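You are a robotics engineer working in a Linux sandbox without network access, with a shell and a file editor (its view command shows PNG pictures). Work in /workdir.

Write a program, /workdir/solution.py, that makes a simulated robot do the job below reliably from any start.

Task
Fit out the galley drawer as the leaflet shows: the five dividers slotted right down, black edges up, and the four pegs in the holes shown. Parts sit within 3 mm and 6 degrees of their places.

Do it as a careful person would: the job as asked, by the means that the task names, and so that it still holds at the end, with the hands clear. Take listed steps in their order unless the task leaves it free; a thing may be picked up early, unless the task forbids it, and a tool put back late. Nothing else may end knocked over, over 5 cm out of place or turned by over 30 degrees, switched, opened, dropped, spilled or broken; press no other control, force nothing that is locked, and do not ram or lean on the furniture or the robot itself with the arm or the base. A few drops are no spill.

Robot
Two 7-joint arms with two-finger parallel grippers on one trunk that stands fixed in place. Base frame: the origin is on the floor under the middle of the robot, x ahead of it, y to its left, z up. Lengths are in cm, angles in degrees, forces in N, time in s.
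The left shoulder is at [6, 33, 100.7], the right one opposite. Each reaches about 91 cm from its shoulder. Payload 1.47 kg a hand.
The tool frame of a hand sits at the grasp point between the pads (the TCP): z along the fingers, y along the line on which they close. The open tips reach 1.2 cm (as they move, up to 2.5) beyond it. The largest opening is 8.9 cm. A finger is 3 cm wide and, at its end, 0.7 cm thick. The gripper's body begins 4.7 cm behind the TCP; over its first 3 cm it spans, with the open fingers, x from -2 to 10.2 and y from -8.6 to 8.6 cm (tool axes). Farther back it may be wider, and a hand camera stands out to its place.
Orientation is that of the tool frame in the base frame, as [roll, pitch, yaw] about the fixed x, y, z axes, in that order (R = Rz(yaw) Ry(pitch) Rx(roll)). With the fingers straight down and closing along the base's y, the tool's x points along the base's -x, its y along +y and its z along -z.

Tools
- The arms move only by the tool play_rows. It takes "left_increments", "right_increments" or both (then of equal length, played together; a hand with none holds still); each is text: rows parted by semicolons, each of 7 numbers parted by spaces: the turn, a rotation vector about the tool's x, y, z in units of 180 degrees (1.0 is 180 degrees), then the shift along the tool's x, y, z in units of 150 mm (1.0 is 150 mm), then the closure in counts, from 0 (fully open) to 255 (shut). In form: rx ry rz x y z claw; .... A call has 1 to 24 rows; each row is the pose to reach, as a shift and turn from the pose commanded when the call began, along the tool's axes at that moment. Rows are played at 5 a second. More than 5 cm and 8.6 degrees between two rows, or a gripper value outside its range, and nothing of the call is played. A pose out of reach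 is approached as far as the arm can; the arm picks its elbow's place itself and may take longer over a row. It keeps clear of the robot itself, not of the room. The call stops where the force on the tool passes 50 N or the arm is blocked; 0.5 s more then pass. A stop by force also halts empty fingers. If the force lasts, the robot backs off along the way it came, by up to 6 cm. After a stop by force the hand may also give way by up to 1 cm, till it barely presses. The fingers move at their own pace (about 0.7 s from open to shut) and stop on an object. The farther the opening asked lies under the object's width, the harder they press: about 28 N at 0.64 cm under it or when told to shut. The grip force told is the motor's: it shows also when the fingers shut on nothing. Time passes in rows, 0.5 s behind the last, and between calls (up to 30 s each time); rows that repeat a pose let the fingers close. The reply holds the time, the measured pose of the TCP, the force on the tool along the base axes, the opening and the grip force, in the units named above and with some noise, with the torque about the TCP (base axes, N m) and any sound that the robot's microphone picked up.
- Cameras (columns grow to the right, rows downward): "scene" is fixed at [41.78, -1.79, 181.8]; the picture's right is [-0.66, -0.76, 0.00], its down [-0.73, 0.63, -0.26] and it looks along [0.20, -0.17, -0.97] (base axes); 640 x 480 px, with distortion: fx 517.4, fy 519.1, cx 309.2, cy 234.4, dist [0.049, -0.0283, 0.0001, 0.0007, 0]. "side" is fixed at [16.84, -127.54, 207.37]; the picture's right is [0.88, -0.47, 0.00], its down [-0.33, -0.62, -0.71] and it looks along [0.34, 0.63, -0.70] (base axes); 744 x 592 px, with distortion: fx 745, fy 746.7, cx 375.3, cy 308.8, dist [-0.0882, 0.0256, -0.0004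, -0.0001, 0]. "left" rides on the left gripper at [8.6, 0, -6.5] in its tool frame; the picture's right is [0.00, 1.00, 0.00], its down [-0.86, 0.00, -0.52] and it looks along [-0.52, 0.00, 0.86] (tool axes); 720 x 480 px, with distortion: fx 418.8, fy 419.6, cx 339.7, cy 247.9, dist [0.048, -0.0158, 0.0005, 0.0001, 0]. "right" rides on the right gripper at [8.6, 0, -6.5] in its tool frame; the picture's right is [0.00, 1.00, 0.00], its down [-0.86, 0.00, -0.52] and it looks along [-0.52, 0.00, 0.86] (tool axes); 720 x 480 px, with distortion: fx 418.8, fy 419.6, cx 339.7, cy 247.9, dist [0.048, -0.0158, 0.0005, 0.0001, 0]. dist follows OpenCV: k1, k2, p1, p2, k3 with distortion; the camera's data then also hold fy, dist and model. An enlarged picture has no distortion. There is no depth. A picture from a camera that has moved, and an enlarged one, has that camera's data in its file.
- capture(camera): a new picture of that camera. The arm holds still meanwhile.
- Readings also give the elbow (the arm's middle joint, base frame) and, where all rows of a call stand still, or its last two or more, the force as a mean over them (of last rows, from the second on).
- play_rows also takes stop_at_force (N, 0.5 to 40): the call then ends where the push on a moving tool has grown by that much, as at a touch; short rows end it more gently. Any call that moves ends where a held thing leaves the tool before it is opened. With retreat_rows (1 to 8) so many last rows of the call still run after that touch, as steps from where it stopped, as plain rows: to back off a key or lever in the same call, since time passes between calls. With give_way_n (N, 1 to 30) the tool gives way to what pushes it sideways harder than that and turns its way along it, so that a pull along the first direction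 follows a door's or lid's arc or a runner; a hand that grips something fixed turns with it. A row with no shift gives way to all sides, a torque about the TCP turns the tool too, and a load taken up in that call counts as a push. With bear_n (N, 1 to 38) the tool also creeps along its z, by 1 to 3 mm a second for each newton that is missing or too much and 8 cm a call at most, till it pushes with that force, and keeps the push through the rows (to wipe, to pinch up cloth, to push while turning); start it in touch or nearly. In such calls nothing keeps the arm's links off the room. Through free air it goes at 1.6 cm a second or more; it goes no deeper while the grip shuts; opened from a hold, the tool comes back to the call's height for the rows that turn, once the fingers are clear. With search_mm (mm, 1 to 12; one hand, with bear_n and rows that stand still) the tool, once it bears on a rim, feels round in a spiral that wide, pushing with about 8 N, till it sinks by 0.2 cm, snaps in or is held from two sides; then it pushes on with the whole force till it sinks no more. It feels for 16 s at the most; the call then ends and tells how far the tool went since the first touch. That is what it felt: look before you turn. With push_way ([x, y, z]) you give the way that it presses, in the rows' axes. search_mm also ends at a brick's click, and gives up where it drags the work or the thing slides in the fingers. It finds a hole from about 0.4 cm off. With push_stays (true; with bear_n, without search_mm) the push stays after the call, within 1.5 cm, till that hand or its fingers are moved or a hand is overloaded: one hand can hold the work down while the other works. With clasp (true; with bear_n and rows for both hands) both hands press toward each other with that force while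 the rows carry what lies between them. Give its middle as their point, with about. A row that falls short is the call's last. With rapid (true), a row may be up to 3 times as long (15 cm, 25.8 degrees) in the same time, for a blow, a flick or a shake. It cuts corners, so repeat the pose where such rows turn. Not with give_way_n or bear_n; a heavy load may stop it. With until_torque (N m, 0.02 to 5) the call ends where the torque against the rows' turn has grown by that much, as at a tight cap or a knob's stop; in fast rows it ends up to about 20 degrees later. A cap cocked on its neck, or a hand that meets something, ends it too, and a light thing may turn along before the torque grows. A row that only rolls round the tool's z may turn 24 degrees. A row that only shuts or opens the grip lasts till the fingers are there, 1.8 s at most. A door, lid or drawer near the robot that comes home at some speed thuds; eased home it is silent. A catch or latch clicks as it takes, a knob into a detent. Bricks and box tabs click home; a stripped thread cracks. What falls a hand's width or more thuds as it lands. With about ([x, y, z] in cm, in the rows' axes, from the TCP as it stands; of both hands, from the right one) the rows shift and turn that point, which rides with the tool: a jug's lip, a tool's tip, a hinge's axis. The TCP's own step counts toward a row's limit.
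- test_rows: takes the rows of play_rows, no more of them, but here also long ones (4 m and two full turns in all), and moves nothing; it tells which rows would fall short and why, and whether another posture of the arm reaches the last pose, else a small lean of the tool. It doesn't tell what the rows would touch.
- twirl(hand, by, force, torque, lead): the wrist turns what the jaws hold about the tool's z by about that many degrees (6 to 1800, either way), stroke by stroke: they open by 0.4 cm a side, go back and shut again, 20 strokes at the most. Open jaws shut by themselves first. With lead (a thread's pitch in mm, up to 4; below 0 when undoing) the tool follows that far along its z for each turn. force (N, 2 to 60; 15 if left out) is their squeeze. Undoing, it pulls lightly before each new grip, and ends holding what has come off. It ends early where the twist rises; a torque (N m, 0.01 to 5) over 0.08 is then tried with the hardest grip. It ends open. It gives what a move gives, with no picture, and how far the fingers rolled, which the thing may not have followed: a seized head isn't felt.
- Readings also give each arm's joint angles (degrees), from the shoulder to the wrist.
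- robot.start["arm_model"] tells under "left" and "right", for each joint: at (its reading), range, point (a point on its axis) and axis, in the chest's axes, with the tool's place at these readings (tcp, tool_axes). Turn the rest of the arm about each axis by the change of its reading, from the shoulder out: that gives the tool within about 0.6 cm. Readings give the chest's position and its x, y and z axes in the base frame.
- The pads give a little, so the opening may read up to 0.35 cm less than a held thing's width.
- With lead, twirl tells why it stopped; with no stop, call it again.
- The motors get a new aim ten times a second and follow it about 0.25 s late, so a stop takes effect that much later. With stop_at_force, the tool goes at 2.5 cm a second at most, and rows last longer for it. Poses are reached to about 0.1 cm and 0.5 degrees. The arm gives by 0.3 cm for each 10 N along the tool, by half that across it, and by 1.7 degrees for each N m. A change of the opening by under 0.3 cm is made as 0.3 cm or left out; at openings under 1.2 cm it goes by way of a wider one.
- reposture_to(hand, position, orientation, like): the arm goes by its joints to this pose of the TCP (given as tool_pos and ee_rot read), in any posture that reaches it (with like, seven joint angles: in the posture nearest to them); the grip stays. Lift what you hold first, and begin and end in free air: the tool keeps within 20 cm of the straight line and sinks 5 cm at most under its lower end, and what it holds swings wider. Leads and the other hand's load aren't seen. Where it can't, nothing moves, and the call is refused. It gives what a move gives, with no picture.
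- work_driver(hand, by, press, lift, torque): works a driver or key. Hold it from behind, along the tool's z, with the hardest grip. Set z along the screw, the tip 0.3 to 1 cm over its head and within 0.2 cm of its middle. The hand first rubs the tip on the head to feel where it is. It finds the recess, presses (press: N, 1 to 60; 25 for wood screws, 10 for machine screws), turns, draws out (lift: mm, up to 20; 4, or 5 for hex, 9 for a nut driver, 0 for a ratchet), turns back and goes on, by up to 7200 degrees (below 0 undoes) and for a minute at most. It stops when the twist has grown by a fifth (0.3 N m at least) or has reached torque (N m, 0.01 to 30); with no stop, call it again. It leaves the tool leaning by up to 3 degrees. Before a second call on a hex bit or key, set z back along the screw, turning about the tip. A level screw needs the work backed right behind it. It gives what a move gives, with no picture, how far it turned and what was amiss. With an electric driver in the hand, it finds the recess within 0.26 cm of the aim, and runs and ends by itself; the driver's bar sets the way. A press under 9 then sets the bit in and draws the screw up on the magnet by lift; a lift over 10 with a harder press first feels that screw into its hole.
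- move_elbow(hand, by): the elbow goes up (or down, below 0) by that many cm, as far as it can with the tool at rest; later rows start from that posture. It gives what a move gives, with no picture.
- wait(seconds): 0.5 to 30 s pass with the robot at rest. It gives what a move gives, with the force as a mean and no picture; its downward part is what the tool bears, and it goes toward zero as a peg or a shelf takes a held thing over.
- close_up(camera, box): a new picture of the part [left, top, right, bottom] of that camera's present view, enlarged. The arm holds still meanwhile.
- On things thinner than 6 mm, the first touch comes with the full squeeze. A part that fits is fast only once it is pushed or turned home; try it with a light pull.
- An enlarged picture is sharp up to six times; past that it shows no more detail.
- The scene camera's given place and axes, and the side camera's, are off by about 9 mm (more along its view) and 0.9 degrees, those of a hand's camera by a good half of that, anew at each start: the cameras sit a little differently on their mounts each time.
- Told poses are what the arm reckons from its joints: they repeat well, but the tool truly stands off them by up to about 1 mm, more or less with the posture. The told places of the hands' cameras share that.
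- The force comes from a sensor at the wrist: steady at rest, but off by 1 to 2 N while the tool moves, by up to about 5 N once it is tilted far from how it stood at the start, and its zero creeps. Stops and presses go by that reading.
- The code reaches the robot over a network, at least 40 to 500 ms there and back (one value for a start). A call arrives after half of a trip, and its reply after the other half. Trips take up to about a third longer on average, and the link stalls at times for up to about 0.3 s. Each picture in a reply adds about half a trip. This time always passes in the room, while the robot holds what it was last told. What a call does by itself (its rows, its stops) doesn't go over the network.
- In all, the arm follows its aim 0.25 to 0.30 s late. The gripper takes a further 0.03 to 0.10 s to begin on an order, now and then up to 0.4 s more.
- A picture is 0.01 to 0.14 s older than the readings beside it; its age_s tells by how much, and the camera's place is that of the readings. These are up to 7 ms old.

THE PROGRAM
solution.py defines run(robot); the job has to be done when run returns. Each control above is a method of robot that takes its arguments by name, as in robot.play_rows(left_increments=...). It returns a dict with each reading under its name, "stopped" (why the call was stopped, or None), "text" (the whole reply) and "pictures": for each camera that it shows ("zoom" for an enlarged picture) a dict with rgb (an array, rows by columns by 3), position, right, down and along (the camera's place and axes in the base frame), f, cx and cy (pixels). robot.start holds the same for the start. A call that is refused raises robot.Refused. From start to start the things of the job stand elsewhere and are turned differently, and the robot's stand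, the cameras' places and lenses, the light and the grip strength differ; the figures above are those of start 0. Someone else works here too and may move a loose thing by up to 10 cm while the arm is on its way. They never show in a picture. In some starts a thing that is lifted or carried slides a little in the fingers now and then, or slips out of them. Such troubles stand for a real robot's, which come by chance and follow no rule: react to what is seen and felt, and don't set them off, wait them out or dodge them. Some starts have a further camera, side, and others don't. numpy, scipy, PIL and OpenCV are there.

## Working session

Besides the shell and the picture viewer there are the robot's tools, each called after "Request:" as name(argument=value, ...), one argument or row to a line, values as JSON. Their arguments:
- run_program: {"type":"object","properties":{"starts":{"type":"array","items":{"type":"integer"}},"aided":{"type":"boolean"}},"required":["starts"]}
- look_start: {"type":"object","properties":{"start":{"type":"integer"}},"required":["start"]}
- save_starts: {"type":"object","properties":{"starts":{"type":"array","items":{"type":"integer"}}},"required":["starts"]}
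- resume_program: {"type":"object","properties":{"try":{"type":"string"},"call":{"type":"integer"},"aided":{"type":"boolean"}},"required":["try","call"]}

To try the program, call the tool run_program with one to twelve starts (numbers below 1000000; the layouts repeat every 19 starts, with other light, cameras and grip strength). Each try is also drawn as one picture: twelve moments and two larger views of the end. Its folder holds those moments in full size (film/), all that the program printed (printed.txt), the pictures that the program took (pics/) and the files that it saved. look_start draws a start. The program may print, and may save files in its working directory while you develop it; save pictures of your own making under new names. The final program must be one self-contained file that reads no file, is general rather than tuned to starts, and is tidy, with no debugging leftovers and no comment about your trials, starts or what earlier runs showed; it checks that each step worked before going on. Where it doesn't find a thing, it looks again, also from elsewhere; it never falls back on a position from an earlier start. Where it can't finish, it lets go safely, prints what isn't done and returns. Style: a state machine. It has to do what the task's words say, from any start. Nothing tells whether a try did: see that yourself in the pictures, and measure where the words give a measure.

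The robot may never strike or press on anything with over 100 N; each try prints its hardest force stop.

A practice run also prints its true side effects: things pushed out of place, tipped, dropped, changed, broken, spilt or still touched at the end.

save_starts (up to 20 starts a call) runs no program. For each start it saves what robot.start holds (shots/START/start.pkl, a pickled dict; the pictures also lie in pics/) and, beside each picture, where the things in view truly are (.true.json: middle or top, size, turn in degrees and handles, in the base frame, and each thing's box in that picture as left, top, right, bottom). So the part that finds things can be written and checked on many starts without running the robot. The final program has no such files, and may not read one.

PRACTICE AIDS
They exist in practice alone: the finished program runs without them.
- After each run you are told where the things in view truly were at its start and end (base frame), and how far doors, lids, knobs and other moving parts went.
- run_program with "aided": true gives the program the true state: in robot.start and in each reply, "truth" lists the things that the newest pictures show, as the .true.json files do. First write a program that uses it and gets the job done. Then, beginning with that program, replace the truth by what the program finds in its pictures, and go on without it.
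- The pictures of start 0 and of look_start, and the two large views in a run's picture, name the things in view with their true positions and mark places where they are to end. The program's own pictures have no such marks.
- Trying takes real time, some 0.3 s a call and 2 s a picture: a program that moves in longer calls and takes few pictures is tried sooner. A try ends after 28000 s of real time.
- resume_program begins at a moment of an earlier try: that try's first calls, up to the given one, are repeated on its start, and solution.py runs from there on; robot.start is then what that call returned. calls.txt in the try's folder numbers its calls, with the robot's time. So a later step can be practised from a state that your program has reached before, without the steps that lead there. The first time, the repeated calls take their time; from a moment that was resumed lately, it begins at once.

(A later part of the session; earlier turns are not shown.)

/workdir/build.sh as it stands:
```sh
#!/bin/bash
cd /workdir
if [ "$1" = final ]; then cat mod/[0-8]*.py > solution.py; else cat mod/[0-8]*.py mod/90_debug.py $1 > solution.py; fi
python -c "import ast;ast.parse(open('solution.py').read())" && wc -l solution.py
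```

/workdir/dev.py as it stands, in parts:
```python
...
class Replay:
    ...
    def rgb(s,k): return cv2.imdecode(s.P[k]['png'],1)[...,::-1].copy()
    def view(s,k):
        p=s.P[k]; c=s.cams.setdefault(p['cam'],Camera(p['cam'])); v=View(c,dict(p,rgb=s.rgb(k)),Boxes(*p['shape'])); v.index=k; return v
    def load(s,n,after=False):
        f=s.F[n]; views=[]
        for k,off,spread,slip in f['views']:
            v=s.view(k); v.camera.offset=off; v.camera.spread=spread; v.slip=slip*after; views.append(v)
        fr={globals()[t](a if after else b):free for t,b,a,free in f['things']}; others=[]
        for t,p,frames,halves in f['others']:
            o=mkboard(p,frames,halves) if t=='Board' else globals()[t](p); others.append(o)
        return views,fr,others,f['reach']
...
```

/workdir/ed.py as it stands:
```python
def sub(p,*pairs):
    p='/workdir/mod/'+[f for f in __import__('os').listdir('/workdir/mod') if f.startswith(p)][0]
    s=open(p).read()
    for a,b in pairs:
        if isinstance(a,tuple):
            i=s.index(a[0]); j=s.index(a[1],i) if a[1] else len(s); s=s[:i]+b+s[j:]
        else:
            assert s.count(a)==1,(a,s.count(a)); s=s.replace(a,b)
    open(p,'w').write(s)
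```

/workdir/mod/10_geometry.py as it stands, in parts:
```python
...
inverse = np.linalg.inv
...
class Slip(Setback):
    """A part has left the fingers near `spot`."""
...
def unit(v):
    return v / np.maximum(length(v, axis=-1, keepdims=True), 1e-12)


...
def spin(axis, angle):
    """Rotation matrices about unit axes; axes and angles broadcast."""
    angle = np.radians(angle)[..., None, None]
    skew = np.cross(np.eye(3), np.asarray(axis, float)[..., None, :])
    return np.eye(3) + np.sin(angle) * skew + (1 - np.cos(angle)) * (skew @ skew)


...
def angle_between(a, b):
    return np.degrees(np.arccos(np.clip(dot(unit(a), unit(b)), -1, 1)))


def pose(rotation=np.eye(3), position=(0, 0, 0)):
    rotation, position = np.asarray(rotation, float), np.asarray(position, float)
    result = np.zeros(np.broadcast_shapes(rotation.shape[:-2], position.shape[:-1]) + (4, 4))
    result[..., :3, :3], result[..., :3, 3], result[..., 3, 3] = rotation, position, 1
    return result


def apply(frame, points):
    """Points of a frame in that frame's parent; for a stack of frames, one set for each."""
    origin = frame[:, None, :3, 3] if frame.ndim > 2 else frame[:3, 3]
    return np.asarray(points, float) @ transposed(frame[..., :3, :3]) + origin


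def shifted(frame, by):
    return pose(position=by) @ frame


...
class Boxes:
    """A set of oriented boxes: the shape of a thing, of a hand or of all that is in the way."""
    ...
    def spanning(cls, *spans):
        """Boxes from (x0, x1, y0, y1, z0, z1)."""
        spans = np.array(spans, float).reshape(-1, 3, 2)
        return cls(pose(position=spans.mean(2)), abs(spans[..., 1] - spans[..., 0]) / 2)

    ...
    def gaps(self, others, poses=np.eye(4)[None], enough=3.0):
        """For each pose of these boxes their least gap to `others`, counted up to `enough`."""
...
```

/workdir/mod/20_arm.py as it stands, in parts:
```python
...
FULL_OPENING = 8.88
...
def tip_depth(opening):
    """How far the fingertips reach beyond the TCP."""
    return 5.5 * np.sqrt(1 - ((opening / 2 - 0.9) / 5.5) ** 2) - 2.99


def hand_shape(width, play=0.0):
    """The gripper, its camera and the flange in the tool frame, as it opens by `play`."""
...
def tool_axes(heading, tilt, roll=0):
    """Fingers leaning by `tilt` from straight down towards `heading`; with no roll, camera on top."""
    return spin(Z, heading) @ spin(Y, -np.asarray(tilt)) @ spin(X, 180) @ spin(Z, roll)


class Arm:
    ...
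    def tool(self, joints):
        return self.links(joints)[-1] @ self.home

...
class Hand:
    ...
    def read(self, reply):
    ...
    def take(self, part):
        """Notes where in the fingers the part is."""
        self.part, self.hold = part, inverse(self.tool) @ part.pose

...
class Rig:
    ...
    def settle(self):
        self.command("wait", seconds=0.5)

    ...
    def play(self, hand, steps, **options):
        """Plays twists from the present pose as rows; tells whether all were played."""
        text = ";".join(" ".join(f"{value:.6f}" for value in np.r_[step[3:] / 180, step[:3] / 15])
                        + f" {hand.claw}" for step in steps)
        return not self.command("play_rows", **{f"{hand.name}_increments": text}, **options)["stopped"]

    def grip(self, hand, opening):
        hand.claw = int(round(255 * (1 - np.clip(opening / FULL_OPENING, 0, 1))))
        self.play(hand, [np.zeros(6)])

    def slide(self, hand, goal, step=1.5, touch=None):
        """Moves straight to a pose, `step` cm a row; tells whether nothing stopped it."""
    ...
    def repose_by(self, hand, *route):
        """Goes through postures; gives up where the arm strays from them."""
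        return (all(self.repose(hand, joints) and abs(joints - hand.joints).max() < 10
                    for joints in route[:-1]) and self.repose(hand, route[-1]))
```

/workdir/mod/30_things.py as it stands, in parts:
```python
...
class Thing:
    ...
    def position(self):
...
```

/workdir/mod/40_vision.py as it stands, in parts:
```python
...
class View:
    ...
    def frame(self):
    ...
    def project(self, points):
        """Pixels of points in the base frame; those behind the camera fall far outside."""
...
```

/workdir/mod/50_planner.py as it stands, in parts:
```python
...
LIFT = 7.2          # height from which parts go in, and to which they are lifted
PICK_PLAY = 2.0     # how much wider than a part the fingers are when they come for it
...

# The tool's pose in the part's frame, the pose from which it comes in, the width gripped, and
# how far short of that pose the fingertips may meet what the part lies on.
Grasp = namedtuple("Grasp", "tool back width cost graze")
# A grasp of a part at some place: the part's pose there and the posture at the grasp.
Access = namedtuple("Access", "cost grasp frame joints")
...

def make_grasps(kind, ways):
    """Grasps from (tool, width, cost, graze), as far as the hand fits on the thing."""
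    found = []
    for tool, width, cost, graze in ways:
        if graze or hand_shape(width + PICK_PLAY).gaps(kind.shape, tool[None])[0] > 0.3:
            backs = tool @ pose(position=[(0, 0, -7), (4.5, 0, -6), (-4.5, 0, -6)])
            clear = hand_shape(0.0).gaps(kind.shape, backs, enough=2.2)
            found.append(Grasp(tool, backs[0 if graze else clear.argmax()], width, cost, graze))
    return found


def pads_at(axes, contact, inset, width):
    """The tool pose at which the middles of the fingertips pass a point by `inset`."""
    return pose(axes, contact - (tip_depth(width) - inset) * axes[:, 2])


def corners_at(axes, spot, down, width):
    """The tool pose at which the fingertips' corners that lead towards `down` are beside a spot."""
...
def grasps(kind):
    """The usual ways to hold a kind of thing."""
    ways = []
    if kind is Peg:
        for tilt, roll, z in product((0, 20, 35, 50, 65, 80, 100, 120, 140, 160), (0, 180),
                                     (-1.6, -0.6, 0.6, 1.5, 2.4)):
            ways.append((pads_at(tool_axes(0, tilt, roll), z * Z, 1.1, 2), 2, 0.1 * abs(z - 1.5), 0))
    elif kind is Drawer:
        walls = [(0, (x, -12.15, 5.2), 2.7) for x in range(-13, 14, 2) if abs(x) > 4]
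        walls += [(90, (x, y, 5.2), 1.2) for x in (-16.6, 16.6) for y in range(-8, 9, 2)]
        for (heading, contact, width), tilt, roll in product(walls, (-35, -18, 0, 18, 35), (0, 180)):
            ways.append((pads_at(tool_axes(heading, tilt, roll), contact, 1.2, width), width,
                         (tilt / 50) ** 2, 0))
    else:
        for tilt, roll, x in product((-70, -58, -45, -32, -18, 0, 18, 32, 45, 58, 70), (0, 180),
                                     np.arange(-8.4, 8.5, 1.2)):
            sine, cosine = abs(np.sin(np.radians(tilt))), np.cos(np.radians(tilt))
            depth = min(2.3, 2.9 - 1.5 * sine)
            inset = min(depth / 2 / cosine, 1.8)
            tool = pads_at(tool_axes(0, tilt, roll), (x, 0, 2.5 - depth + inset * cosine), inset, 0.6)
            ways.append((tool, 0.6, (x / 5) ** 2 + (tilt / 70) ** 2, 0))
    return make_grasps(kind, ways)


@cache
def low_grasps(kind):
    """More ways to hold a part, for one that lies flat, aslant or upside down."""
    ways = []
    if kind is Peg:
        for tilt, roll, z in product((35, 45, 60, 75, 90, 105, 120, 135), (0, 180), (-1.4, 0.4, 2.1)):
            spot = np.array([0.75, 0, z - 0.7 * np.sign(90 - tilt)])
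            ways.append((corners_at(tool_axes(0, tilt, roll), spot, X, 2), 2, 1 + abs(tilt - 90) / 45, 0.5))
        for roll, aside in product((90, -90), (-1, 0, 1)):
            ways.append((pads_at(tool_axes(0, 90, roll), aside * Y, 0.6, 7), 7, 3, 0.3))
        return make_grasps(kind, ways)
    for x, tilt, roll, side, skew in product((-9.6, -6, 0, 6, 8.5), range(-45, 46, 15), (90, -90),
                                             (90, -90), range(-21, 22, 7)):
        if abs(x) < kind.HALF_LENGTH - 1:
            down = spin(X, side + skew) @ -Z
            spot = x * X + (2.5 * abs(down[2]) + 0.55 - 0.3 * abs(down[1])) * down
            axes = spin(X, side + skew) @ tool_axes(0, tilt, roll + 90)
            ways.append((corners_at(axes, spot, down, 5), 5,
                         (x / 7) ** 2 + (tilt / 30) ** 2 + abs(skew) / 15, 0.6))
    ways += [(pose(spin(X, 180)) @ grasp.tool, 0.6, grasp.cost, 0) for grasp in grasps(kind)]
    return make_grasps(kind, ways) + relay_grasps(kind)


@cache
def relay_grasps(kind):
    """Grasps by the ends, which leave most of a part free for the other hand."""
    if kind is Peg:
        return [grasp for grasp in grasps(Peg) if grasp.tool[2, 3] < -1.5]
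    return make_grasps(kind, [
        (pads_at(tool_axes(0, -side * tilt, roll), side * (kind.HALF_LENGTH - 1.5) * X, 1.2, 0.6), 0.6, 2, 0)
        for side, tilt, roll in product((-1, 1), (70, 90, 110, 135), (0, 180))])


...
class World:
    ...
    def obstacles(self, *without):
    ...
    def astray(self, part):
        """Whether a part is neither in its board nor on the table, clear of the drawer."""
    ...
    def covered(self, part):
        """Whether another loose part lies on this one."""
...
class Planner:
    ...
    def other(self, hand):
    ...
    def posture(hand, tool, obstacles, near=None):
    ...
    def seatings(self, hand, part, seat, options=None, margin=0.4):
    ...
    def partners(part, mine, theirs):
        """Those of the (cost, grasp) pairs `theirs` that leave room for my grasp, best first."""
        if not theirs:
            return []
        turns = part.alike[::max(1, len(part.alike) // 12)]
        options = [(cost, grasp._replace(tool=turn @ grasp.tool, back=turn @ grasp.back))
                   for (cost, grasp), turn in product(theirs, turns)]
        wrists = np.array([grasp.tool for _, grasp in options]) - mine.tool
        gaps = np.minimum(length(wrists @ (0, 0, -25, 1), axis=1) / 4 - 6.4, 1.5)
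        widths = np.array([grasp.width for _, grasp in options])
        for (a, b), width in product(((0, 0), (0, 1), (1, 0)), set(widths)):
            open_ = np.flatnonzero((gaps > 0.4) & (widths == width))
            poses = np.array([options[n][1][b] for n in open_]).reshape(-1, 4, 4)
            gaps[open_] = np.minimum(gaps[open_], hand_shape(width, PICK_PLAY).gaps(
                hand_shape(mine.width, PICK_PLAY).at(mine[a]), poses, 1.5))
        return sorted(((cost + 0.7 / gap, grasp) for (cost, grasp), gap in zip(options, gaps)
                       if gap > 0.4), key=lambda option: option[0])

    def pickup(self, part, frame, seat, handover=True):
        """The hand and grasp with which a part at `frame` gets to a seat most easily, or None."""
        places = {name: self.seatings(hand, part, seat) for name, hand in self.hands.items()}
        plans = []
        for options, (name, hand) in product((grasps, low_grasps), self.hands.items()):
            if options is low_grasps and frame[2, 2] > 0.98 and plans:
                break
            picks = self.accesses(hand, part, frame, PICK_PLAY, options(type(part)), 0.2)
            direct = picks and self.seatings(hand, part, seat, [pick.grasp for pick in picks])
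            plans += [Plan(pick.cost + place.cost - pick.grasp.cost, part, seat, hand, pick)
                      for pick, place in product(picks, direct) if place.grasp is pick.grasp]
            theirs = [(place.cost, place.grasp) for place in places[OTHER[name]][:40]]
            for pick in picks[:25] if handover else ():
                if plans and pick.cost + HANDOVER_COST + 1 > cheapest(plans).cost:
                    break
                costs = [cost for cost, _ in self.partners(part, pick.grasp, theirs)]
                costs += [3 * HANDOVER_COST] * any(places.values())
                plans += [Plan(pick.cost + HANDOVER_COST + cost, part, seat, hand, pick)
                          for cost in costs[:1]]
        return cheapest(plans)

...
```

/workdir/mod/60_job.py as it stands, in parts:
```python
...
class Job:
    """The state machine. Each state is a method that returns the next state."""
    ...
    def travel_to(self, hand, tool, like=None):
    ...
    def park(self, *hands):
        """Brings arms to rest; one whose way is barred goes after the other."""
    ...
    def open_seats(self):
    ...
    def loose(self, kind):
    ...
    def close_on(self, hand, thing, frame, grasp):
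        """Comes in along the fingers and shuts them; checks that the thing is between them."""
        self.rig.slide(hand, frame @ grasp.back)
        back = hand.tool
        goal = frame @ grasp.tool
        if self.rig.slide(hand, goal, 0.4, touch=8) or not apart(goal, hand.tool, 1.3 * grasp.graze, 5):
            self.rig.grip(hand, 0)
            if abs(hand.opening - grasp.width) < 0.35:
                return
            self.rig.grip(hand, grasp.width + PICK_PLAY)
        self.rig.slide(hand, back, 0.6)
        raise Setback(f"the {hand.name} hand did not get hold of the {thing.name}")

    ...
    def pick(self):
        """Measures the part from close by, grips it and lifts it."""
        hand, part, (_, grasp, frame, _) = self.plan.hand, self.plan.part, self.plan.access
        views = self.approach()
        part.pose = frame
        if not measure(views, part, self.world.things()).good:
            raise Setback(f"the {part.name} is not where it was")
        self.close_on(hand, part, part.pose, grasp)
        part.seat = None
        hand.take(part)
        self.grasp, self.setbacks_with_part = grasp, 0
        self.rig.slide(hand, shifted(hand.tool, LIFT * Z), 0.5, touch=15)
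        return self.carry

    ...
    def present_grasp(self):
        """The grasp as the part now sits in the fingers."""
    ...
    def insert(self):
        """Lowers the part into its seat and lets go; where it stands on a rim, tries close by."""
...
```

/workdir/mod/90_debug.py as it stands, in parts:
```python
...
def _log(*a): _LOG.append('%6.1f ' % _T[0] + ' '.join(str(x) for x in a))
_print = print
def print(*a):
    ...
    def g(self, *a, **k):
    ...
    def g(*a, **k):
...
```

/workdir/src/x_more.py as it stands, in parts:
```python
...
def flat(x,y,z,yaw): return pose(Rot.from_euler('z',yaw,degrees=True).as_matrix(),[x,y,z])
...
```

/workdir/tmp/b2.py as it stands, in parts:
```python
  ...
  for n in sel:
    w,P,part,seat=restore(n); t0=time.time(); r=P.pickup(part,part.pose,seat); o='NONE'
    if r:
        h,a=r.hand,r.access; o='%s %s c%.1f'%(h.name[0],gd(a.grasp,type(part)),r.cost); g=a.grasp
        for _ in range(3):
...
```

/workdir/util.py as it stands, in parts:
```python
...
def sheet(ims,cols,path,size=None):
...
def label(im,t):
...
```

Request:
run_program(
  starts=[0],
)

```text
start 0: the program ran to its end; ended at 150 s after 89 calls; force stops 0; side effects: none; picture: runs/015_start0/film.png
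truly, at the start (base frame, cm): galley drawer middle [70.3, -9.8, 77.9], turned -91.0 degrees; cross divider middle [74.7, 25.1, 76.9], turned 0.0 degrees; cross divider middle [74.6, 20.1, 76.9], turned 0.0 degrees; cross divider middle [74.6, 15.1, 76.9], turned 0.0 degrees; comb divider middle [72.0, -33.0, 76.9], turned 0.0 degrees; comb divider middle [72.0, -38.0, 76.9], turned 0.0 degrees; bowl peg middle [62.9, -52.7, 77.5], turned 5.0 degrees; bowl peg middle [73.6, -49.2, 77.5], turned -3.0 degrees; bowl peg middle [74.9, -54.4, 77.5], turned 72.0 degrees; bowl peg middle [89.7, -42.7, 77.5], turned 134.0 degrees; parts board middle [74.6, 20.1, 74.9], turned -90.0 degrees
truly, at the end (base frame, cm): galley drawer middle [70.3, -9.8, 77.9], turned -91.0 degrees; cross divider middle [74.7, 25.1, 76.9], turned 0.0 degrees; cross divider middle [74.6, 20.1, 76.9], turned 0.0 degrees; cross divider middle [74.6, 15.1, 76.9], turned 0.0 degrees; comb divider middle [72.0, -33.0, 76.9], turned 0.0 degrees; comb divider middle [72.0, -38.0, 76.9], turned 0.0 degrees; bowl peg middle [62.9, -52.7, 77.5], turned 5.0 degrees; bowl peg middle [73.6, -49.2, 77.5], turned -3.0 degrees; bowl peg middle [74.9, -54.4, 77.5], turned 72.0 degrees; bowl peg middle [89.7, -42.7, 77.5], turned 134.0 degrees; parts board middle [74.6, 20.1, 74.9], turned -90.0 degrees
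END t=150 cpu=31 setbacks=0 open=5
```

```bash
cd /workdir && cat > tmp/g3.py <<'E'
exec(open('/workdir/dev.py').read())
R=Replay(15,0); D=pickle.load(open(R.dir+'/data.pkl','rb')); ims=[]
for n in (1,3,2,5):
    k,T,w,off=D[n]; v=R.view(k); v.camera.offset=off; rgb=R.rgb(k); a=1 if n<4 else 0
    ys,zs=np.meshgrid(np.arange(-9,9,.028),np.arange(-9,3.5,.028)); e=apply(inverse(T),v.frame[:3,3])
    P=np.stack([0*ys+.5*np.sign(e[0]),ys,zs],-1) if a else np.stack([ys,0*ys+np.sign(e[1])*(w/2+1.5),zs],-1)
    px=v.project(apply(T,P)).astype(np.float32); im=cv2.remap(rgb,px,None,cv2.INTER_CUBIC); im=(255*(im/255.)**.6).astype(np.uint8)
    S=hand_shape(w); s=1/.028
    for F,H in zip(S.frames,S.halves):
        m=F[:3,3]; cv2.rectangle(im,(int((m[a]-H[a]+9)*s),int((m[2]-H[2]+9)*s)),(int((m[a]+H[a]+9)*s),int((m[2]+H[2]+9)*s)),(0,255,0),1)
    ims.append(label(im,'%.1f %s'%(w,e.round())))
sheet(ims,2,'tmp/a.png')
E
python tmp/g3.py
```

```text
(no output)
```

View /workdir/tmp/a.png

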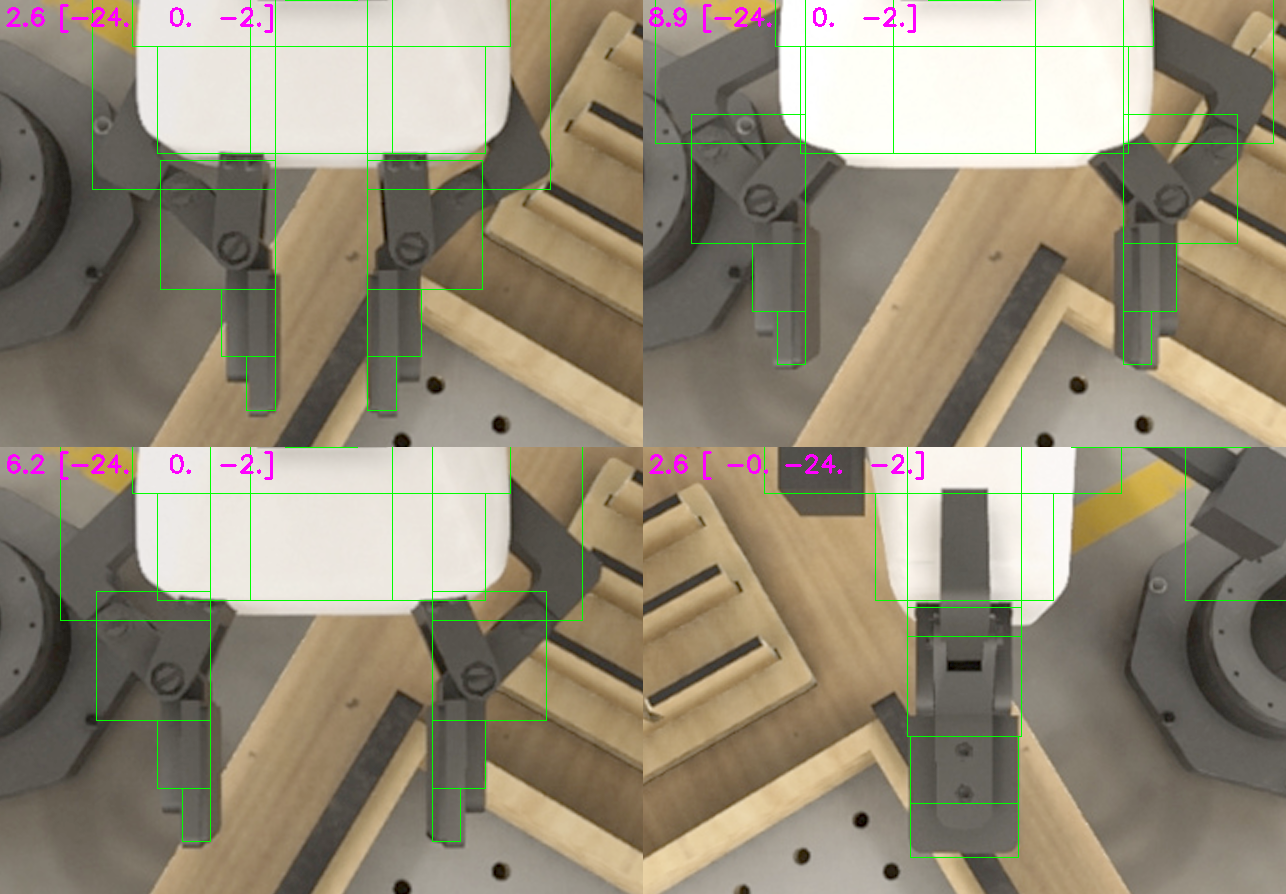

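```bash
cd /workdir && cat > tmp/k4.py <<'E'
def _go(self):
    R=self.hands['right']; self.world.obstacles=lambda *a: Boxes.spanning((55,140,-100,100,0,74))
    self.rig.grip(R,2.6); self.travel_to(R,pose(tool_axes(90,0),(42,-45,88))); out=[]
    for d in (0.5,1.5,2.5,3.3,4.2,5.0,5.5):
        T=pose(tool_axes(90,0),(42,-45,74+tip_depth(2.6)-d)); self.rig.slide(R,T,1)
        self.rig.slide(R,shifted(T,10*X),0.25,touch=3); self.rig.settle(); out.append((d,round(R.tool[0,3],2),round(R.force[0],1))); self.rig.slide(R,T,1)
    print(out); return None
_go.__name__='survey'; Job.survey=_go; Job.MOST_SETBACKS=1
E
./build.sh tmp/k4.py
```

```text
2246 solution.py
```

Request:
run_program(
  starts=[0],
)

```text
start 0: the program ran to its end; ended at 90 s after 36 calls; force stops 0; side effects: none; picture: runs/016_start0/film.png
truly, at the start (base frame, cm): galley drawer middle [70.3, -9.8, 77.9], turned -91.0 degrees; cross divider middle [74.7, 25.1, 76.9], turned 0.0 degrees; cross divider middle [74.6, 20.1, 76.9], turned 0.0 degrees; cross divider middle [74.6, 15.1, 76.9], turned 0.0 degrees; comb divider middle [72.0, -33.0, 76.9], turned 0.0 degrees; comb divider middle [72.0, -38.0, 76.9], turned 0.0 degrees; bowl peg middle [62.9, -52.7, 77.5], turned 5.0 degrees; bowl peg middle [73.6, -49.2, 77.5], turned -3.0 degrees; bowl peg middle [74.9, -54.4, 77.5], turned 72.0 degrees; bowl peg middle [89.7, -42.7, 77.5], turned 134.0 degrees; parts board middle [74.6, 20.1, 74.9], turned -90.0 degrees
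truly, at the end (base frame, cm): galley drawer middle [70.3, -9.8, 77.9], turned -91.0 degrees; cross divider middle [74.7, 25.1, 76.9], turned 0.0 degrees; cross divider middle [74.6, 20.1, 76.9], turned 0.0 degrees; cross divider middle [74.6, 15.1, 76.9], turned 0.0 degrees; comb divider middle [72.0, -33.0, 76.9], turned 0.0 degrees; comb divider middle [72.0, -38.0, 76.9], turned 0.0 degrees; bowl peg middle [62.9, -52.7, 77.5], turned 5.0 degrees; bowl peg middle [73.6, -49.2, 77.5], turned -3.0 degrees; bowl peg middle [74.9, -54.4, 77.5], turned 72.0 degrees; bowl peg middle [89.7, -42.7, 77.5], turned 134.0 degrees; parts board middle [72.0, -38.5, 74.9], turned -90.0 degrees; parts board middle [74.6, 20.1, 74.9], turned -90.0 degrees
90s [(0.5, np.float64(50.21), np.float64(-1.8)), (1.5, np.float64(49.32), np.float64(-1.0)), (2.5, np.float64(49.31), np.float64(-0.6)), (3.3, np.float64(49.31), np.float64(-0.5)), (4.2, np.float64(49.17), np.float64(-0.2)), (5.0, np.float64(48.33), np.float64(-0.2)), (5.5, np.float64(47.79), np.float64(-0.3))]
END t=90 cpu=0 setbacks=0 open=5
```

```bash
cd /workdir && cat > tmp/ed4.py <<'E'
import sys; sys.path.insert(0,'/workdir')
from ed import sub
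sub('20',(('        spans += [(-1.5, 1.5, s * inner, s * (inner + 0.8)','    return Boxes.spanning(*spans)'),'''        spans += [(-half, half, s * inner, s * out, low, high) for half, out, low, high in (
            (1.5, inner + 0.7, back - 1, tip), (1.5, outer + 0.75, back - 4, back),
            (0.8, outer + 1.5, back - 4, back - 0.7), (1.5, outer + 2.4, back - 7, tip - 3.9),
            (1, outer + 3.3, back - 7, tip - 4.9), (0.8, max(6.4, outer + 4.2), -9.5, tip - 5.7))]
'''),('(-2.5, 2.5, -4.6, 4.6, -7.7, -4.7)','(-2.5, 2.5, -4.8, 4.8, -7.7, -4.6)'))
sub('50',('PICK_PLAY = 2.0 ','PICK_PLAY = 1.4 '),
(('''        for tilt, roll, z in product((35, 45''','''        for roll, aside in product((90, -90)'''),'''        for tilt, roll, z, aside in product(range(0, 166, 15), (0, 180), (-1.7, -0.4, 1.3, 2.6),
                                            (-1.2, 0, 1.2)):
            axes = tool_axes(0, tilt, roll)
            ways.append((pads_at(axes, z * Z + aside * axes[:, 0], 0.55, 2), 2, 1.5, 0.35))
        for tilt, roll, aside in product((180, 160), (0, 180), (-1, 0, 1)):
            axes = tool_axes(0, tilt, roll)
            ways.append((pads_at(axes, aside * axes[:, 0] - (3.3 - tilt / 280) * Z, 0, 1), 1, 3, 0.2))
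'''))
E
python tmp/ed4.py
python - <<'E'
s=open('/workdir/tmp/b2.py').read()
s=s.replace("o='NONE'\n","o='NONE'; pre=''\n    if not r:\n        for q in [q for q in w.parts if type(q) is type(part) and q is not part and not q.seat]:\n            if not w.covered(q) and P.pickup(q,q.pose,seat): q.pose=shifted(q.pose,-50*Z); pre+='*'\n        r=P.pickup(part,part.pose,seat)\n").replace("'|',o,","'|',pre,o,")
open('/workdir/tmp/b2.py','w').write(s)
E
(python tmp/b2.py 0 2 > tmp/o1 2>&1 &  python tmp/b2.py 1 2 > tmp/o2 2>&1; wait); cat tmp/o1 tmp/o2 | sort -k3,4 -k1n | sed 's/  */ /g; s/\[ /[/g; s/ \]/]/g' > tmp/o3; grep -E "NO|\*|Err" tmp/o3; grep -c "H H" tmp/o3; grep peg tmp/o3 | grep -c " H "
```

```text
23 3 comb table [74. -17.4 76.1] t90 ax[1. 0. -0.] | * r L5 c12.2 H ok 1s
34 5 comb table [71.9 -10.3 76.1] t88 ax[1. -0.1 0.] | * NONE 0s
62 10 comb table [72.4 -21.1 76.1] t39 ax[1. 0. 0.] | * NONE 1s
75 12 comb table [73. -13.1 76.1] t90 ax[1. -0. -0.] | * r L5 c10.5 H ok 1s
2 0 cros table [72. 8.7 76.5] t16 ax[1. -0. -0.] | NONE 2s
5 0 cros table [73.3 10.5 75.8] t51 ax[1. -0.1 0.] | ** NONE 3s
15 2 cros table [65.3 34.2 76.] t99 ax[1. 0.1 -0.] | ** l L5 c9.3 H ok 5s
38 6 cros table [73.5 48.1 76.1] t90 ax[1. -0.3 -0.] | ** l L5 c8.2 H ok 6s
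45 7 cros table [71. 36.6 75.9] t48 ax[0.9 -0.5 -0.] | NONE 3s
50 8 cros table [75.1 31.3 77.9] t41 ax[1. 0. -0.] | NONE 3s
63 10 cros table [68.9 20.9 76.1] t90 ax[1. -0. 0.] | * l L5 c8.8 H ok 4s
66 11 cros table [69.9 26.7 76.1] t90 ax[1. -0. -0.] | * l L5 c7.8 H ok 4s
67 11 cros table [71.4 19.7 75.9] t133 ax[1. 0. 0.] | * NONE 4s
79 13 cros table [71.9 37.8 76.1] t90 ax[0.9 -0.3 -0.] | ** l L5 c7.9 H ok 6s
99 16 cros table [74.5 12.2 76.1] t38 ax[1. 0.1 0.] | * NONE 3s
107 17 cros table [68.8 39.9 76.1] t90 ax[1. -0.2 0.] | * l L5 c8.0 H ok 5s
30 5 peg drawer [68.5 -2.3 77.8] t58 ax[-0.6 0.6 0.5] | ** NONE 4s
88 14 peg drawer [66.3 1.2 78.8] t33 ax[0.5 0.3 0.8] | * NONE 3s
90 15 peg drawer [71.9 -11.3 78.7] t37 ax[0.3 0.5 0.8] | NONE 2s
4 0 peg table [88.3 -45.2 75.] t90 ax[0.2 1. 0.] | r L7 c24.8 NOHAND 1s
21 3 peg table [70.9 -13.7 75.9] t68 ax[-0.8 -0.4 0.4] | ** NONE 4s
65 10 peg table [89.7 -39.6 75.] t90 ax[0.6 0.8 0.] | r L7 c26.5 NOHAND 1s
102 17 peg table [58. -12.8 75.] t90 ax[-0.9 0.4 -0.] | ** NONE 5s
6
21
```

```bash
cd /workdir && cat > tmp/ed5.py <<'E'
import sys; sys.path.insert(0,'/workdir')
from ed import sub
sub('50',
(('# The tool\'s pose in the part','# A grasp of a part at'),'''

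class Grasp(namedtuple("Grasp", "tool back width cost graze becomes", defaults=(0, None))):
    """The tool's pose in a part's frame, the pose from which it comes in, and the width gripped.

    The fingertips may meet what the part lies on `graze` short of that pose. A part that is taken
    askew turns as the fingers shut, and the grasp `becomes` another.
    """

    @property
    def held(self):
        return self.becomes or self

    def turned(self, turn):
        return self._replace(tool=turn @ self.tool, back=turn @ self.back,
                             becomes=self.becomes and self.becomes.turned(turn))


'''),
(('def make_grasps','def pads_at'),'''def make_grasps(kind, ways):
    """Grasps from (tool, width, cost, ...), as far as the hand fits on the thing."""
    found = []
    for tool, width, *rest in ways:
        if hand_shape(width + PICK_PLAY).gaps(kind.shape, tool[None])[0] > 0.3:
            backs = tool @ pose(position=[(0, 0, -7), (4.5, 0, -6), (-4.5, 0, -6)])
            clear = hand_shape(0.0).gaps(kind.shape, backs, enough=2.2)
            found.append(Grasp(tool, backs[clear.argmax()], width, *rest))
    return found


'''),
(('@cache\ndef low_grasps','@cache\ndef relay_grasps'),'''def edge_grasps(kind):
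    """Across both long edges of a divider that lies about flat."""
    for x, tilt, roll, side, skew in product((-9.6, -6, 0, 6, 8.5), range(-45, 46, 15), (0, 180),
                                             (90, -90), range(-21, 22, 7)):
        if abs(x) < kind.HALF_LENGTH - 1:
            down = spin(X, side + skew) @ -Z
            spot = x * X + (2.5 * abs(down[2]) - 0.3 * abs(down[1]) + 0.55) * down
            yield (corners_at(spin(X, side + skew) @ tool_axes(0, tilt, roll), spot, down, 5), 5,
                   (x / 7) ** 2 + (tilt / 30) ** 2 + abs(skew) / 15, 0.6)


def skew_grasps(kind):
    """Over the black edge of a divider that leans."""
    for x, tilt, roll, skew in product((-7, -3.5, 0, 3.5, 7), range(-45, 46, 15), (0, 180),
                                       (-45, -30, -15, 15, 30, 45)):
        sine, cosine = abs(np.sin(np.radians(skew))), np.cos(np.radians(skew))
        depth = 1.4 + abs(tilt) / 90 + 0.3 * sine
        width = 0.6 * cosine + (depth + 0.3 * sine) * sine / cosine
        turn, top, axes = spin(X, skew), np.array([x, 0, 2.5]), tool_axes(0, tilt, roll)
        spot = top + turn @ (0, -np.sign(skew) * (width / 2 - 0.3 * cosine), -depth)
        cost = 2 + (x / 5) ** 2 + (tilt / 50) ** 2 + abs(skew) / 20
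        for square in make_grasps(kind, [(corners_at(axes, top - depth * Z, -Z, 0.6), 0.6, cost)]):
            yield corners_at(turn @ axes, spot, turn @ -Z, width), width, cost, 0.4, square


def shallow_peg_grasps():
    """With the very fingertips: by the body, by the pin, or from end to end."""
    for roll, aside in product((0, 180), (-1.1, 0, 1.1)):
        for tilt, z in product(range(0, 166, 15), (-1.7, -0.4, 1.3, 2.4, 3.1)):
            axes = tool_axes(0, tilt, roll)
            if z < 3 or tilt < 70:
                yield pads_at(axes, z * Z + aside * axes[:, 0], 0.55, 2), 2, 1.5 + max(z - 2, 0), 0.35
        for tilt, z in ((180, -2.65), (160, -2.95)):
            axes = tool_axes(0, tilt, roll)
            yield pads_at(axes, z * Z + aside * axes[:, 0], 0, 1), 1, 3, 0.2
        yield pads_at(tool_axes(0, 90, roll + 90), aside * Y, 0.6, 7), 7, 3, 0.3


@cache
def rescue_grasps(kind):
    """More ways to hold a part, for one that lies flat, aslant or upside down."""
    if kind is Peg:
        return make_grasps(Peg, shallow_peg_grasps())
    leaning = make_grasps(kind, skew_grasps(kind))
    return (make_grasps(kind, edge_grasps(kind)) + leaning + relay_grasps(kind)
            + [grasp.turned(pose(spin(X, 180))) for grasp in grasps(kind) + leaning])


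'''),
('''        options = [(cost, grasp._replace(tool=turn @ grasp.tool, back=turn @ grasp.back))
                   for (cost, grasp), turn in product(theirs, turns)]
''','''        options = [(cost, grasp.turned(turn)) for (cost, grasp), turn in product(theirs, turns)]
'''),
('product((grasps, low_grasps), self','product((grasps, rescue_grasps), self'),
('if options is low_grasps and','if options is rescue_grasps and'),
('[pick.grasp for pick in picks])','[pick.grasp.held for pick in picks])'),
('if place.grasp is pick.grasp]','if place.grasp is pick.grasp.held]'),
('self.partners(part, pick.grasp, theirs)]','self.partners(part, pick.grasp.held, theirs)]'),
(', 2, 0.1 * abs(z - 1.5), 0))',', 2, 0.1 * abs(z - 1.5)))'),
('(tilt / 50) ** 2, 0))','(tilt / 50) ** 2))'),
('(tilt / 70) ** 2, 0))','(tilt / 70) ** 2))'),
('1.2, 0.6), 0.6, 2, 0)','1.2, 0.6), 0.6, 2)'),
)
sub('60',('''            if abs(hand.opening - grasp.width) < 0.35:
''','''            if grasp.held.width - 0.3 < hand.opening < grasp.width + 0.35:
'''),
('''        part.seat = None
        hand.take(part)
        self.grasp, self.setbacks_with_part = grasp, 0
''','''        if grasp.becomes:
            part.pose = hand.tool @ inverse(grasp.becomes.tool)
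        part.seat = None
        hand.take(part)
        self.grasp, self.setbacks_with_part = grasp.held, 0
'''))
E
python tmp/ed5.py; sed -i 's/g=a.grasp$/g=a.grasp.held/; s/.L%.0f.%g.width/("S" if g.becomes else "L")+"%.0f"%g.width/' tmp/b2.py
cat > tmp/rb <<'E'
(python tmp/b2.py 0 2 > tmp/o1 2>&1 &  python tmp/b2.py 1 2 > tmp/o2 2>&1; wait); cat tmp/o1 tmp/o2 | sort -k3,4 -k1n | sed 's/  */ /g; s/\[ /[/g; s/ \]/]/g' > tmp/o3; grep -E "NO| S|Err" tmp/o3; grep -c "H H" tmp/o3; grep peg tmp/o3 | grep -c " H "
E
bash tmp/rb; python - <<'E'
exec(open('/workdir/dev.py').read())
for k in (Cross,Comb,Peg): print(len(grasps(k)),len(rescue_grasps(k)),len(relay_grasps(k)))
print(len(list(skew_grasps(Cross))),len(make_grasps(Cross,skew_grasps(Cross))),len(make_grasps(Cross,edge_grasps(Cross))),[g.width for g in rescue_grasps(Peg) if g.width!=2])
E
```

```text
49 8 comb drawer [72.1 -16.4 81.1] t90 ax[0.8 -0.6 -0.] | r S2 c8.8 ok 1s
54 9 comb drawer [71.6 -16. 81.1] t89 ax[0.5 -0.9 0.] | r S2 c8.3 ok 1s
82 13 comb drawer [68.7 -11. 81.] t90 ax[0.6 -0.8 0.] | r S2 c8.1 ok 1s
34 5 comb table [71.9 -10.3 76.1] t88 ax[1. -0.1 0.] | * NONE 0s
62 10 comb table [72.4 -21.1 76.1] t39 ax[1. 0. 0.] | * NONE 1s
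35 5 cros drawer [67.8 8. 78.7] t91 ax[0.9 0.3 0.3] | l S2 c5.8 ok 3s
2 0 cros table [72. 8.7 76.5] t16 ax[1. -0. -0.] | NONE 2s
5 0 cros table [73.3 10.5 75.8] t51 ax[1. -0.1 0.] | ** l S2 c27.0 H H ok 4s
40 6 cros table [67.3 28.4 81.] t95 ax[1. -0.2 0.] | l S2 c5.1 ok 2s
45 7 cros table [71. 36.6 75.9] t48 ax[0.9 -0.5 -0.] | * l S2 c6.7 ok 4s
50 8 cros table [75.1 31.3 77.9] t41 ax[1. 0. -0.] | NONE 3s
67 11 cros table [71.4 19.7 75.9] t133 ax[1. 0. 0.] | ** l S2 c12.0 H ok 5s
94 15 cros table [73.4 37.9 77.8] t44 ax[1. -0.2 0.] | l S1 c4.8 ok 3s
95 15 cros table [71.8 28.6 79.6] t95 ax[1. -0. -0.] | l S2 c5.9 ok 4s
99 16 cros table [74.5 12.2 76.1] t38 ax[1. 0.1 0.] | * NONE 3s
30 5 peg drawer [68.5 -2.3 77.8] t58 ax[-0.6 0.6 0.5] | ** NONE 4s
90 15 peg drawer [71.9 -11.3 78.7] t37 ax[0.3 0.5 0.8] | NONE 2s
102 17 peg table [58. -12.8 75.] t90 ax[-0.9 0.4 -0.] | ** NONE 6s
8
23
192 1752 16
204 1622 16
98 326 12
348 348 848 [1, 7, 7, 7, 7, 7, 1, 7]
```

```bash
cd /workdir && cat > tmp/k3.py <<'E'
# deliberate drops
Job.MOST_SETBACKS=16
_R=[None]; _DONE=set(); _SEED=1; _P={Cross:.45,Comb:.5,Peg:.35}
def _drop(job,hand,phase):
    r=_R[0]; rig=job.rig; part=hand.part; v=np.zeros(3)
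    if phase==0:
        c=pose(position=part.position); ax=part.pose[:3,0]
        rig.slide(hand,shifted(c@pose(spin(ax,r.uniform(-25,25)))@inverse(c)@hand.tool,np.r_[r.normal(size=2)*.8,-r.uniform(0,1.5)]),0.5)
    else:
        ways=job.planner.seatings(hand,part,job.plan.seat,[job.present_grasp()],0.1)
        if ways:
            job.park(job.planner.other(hand))
            T=shifted(ways[0].frame@ways[0].grasp.tool,LIFT*Z); q=job.planner.posture(hand,T,job.world.obstacles(part),ways[0].joints)
            route=job.planner.route(hand,q); v=unit((T-hand.tool)[:3,3]*(1,1,0))*r.uniform(0,2)
            pts=[hand.joints]+route; f=r.uniform(0,1)*len(route); k=int(f)
            rig.repose_by(hand,*route[:k],pts[k]+(pts[k+1]-pts[k])*(f-k))
    w=hand.opening; hand.claw=int(255*(1-(w+0.5)/FULL_OPENING)); _log('DROP',part.name,phase,part.position)
    rig.play(hand,[np.r_[hand.tool[:3,:3].T@v*k,0,0,0] for k in (1,2,3)]); rig.settle(); rig.grip(hand,0); rig.grip(hand,0)
    hand.part=None; raise Slip(part,part.position)
_carry=Job.carry
def _c(self):
    if _R[0] is None: _R[0]=np.random.default_rng(int(abs(self.world.leaflet.position[1])*1e4)+_SEED)
    hand=self.holder; r=_R[0]; n=len(self.open_seats())
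    if n not in _DONE:
        _DONE.add(n)
        if r.random()<_P[type(hand.part)] and not self.world.astray(hand.part)*0: _drop(self,hand,int(r.random()<.65))
    return _carry(self)
_c.__name__='carry'; Job.carry=_c
_choose=Job.choose; _NO=[0]
def _ch(self):
    try: r=_choose(self); _NO[0]=0; return r
    except Setback:
        _NO[0]+=1
        if _NO[0]>=2: _print('GIVE UP',[(p.name[:3],p.position.round(1).tolist(),round(angle_between(p.pose[:3,2],Z))) for p in self.loose(self.open_seats()[0].kind)]); return None
        raise
_ch.__name__='choose'; Job.choose=_ch
E
python - <<'E'
import sys; sys.path.insert(0,'/workdir')
from ed import sub
sub('90',("p.access.grasp.tool[:3, 2]] if","p.access.grasp.tool[:3, 2], 'W%.1f%s' % (p.access.grasp.width, ' GRAZE' * bool(p.access.grasp.graze)), p.part.position.round(1), 't%.0f' % angle_between(p.part.pose[:3, 2], Z)] if"),
("    if not str(a[0]).startswith('Not done'): _print('%.0fs' % _T[0], *a)","    if not str(a[0]).startswith('Not done'): _print('%.0fs' % _T[0], str(a[0]).replace(' has slipped from the fingers', ' slip').replace(' divider', '').replace(' the ', ' '))"))
E
./build.sh tmp/k3.py
```

```text
2314 solution.py
```

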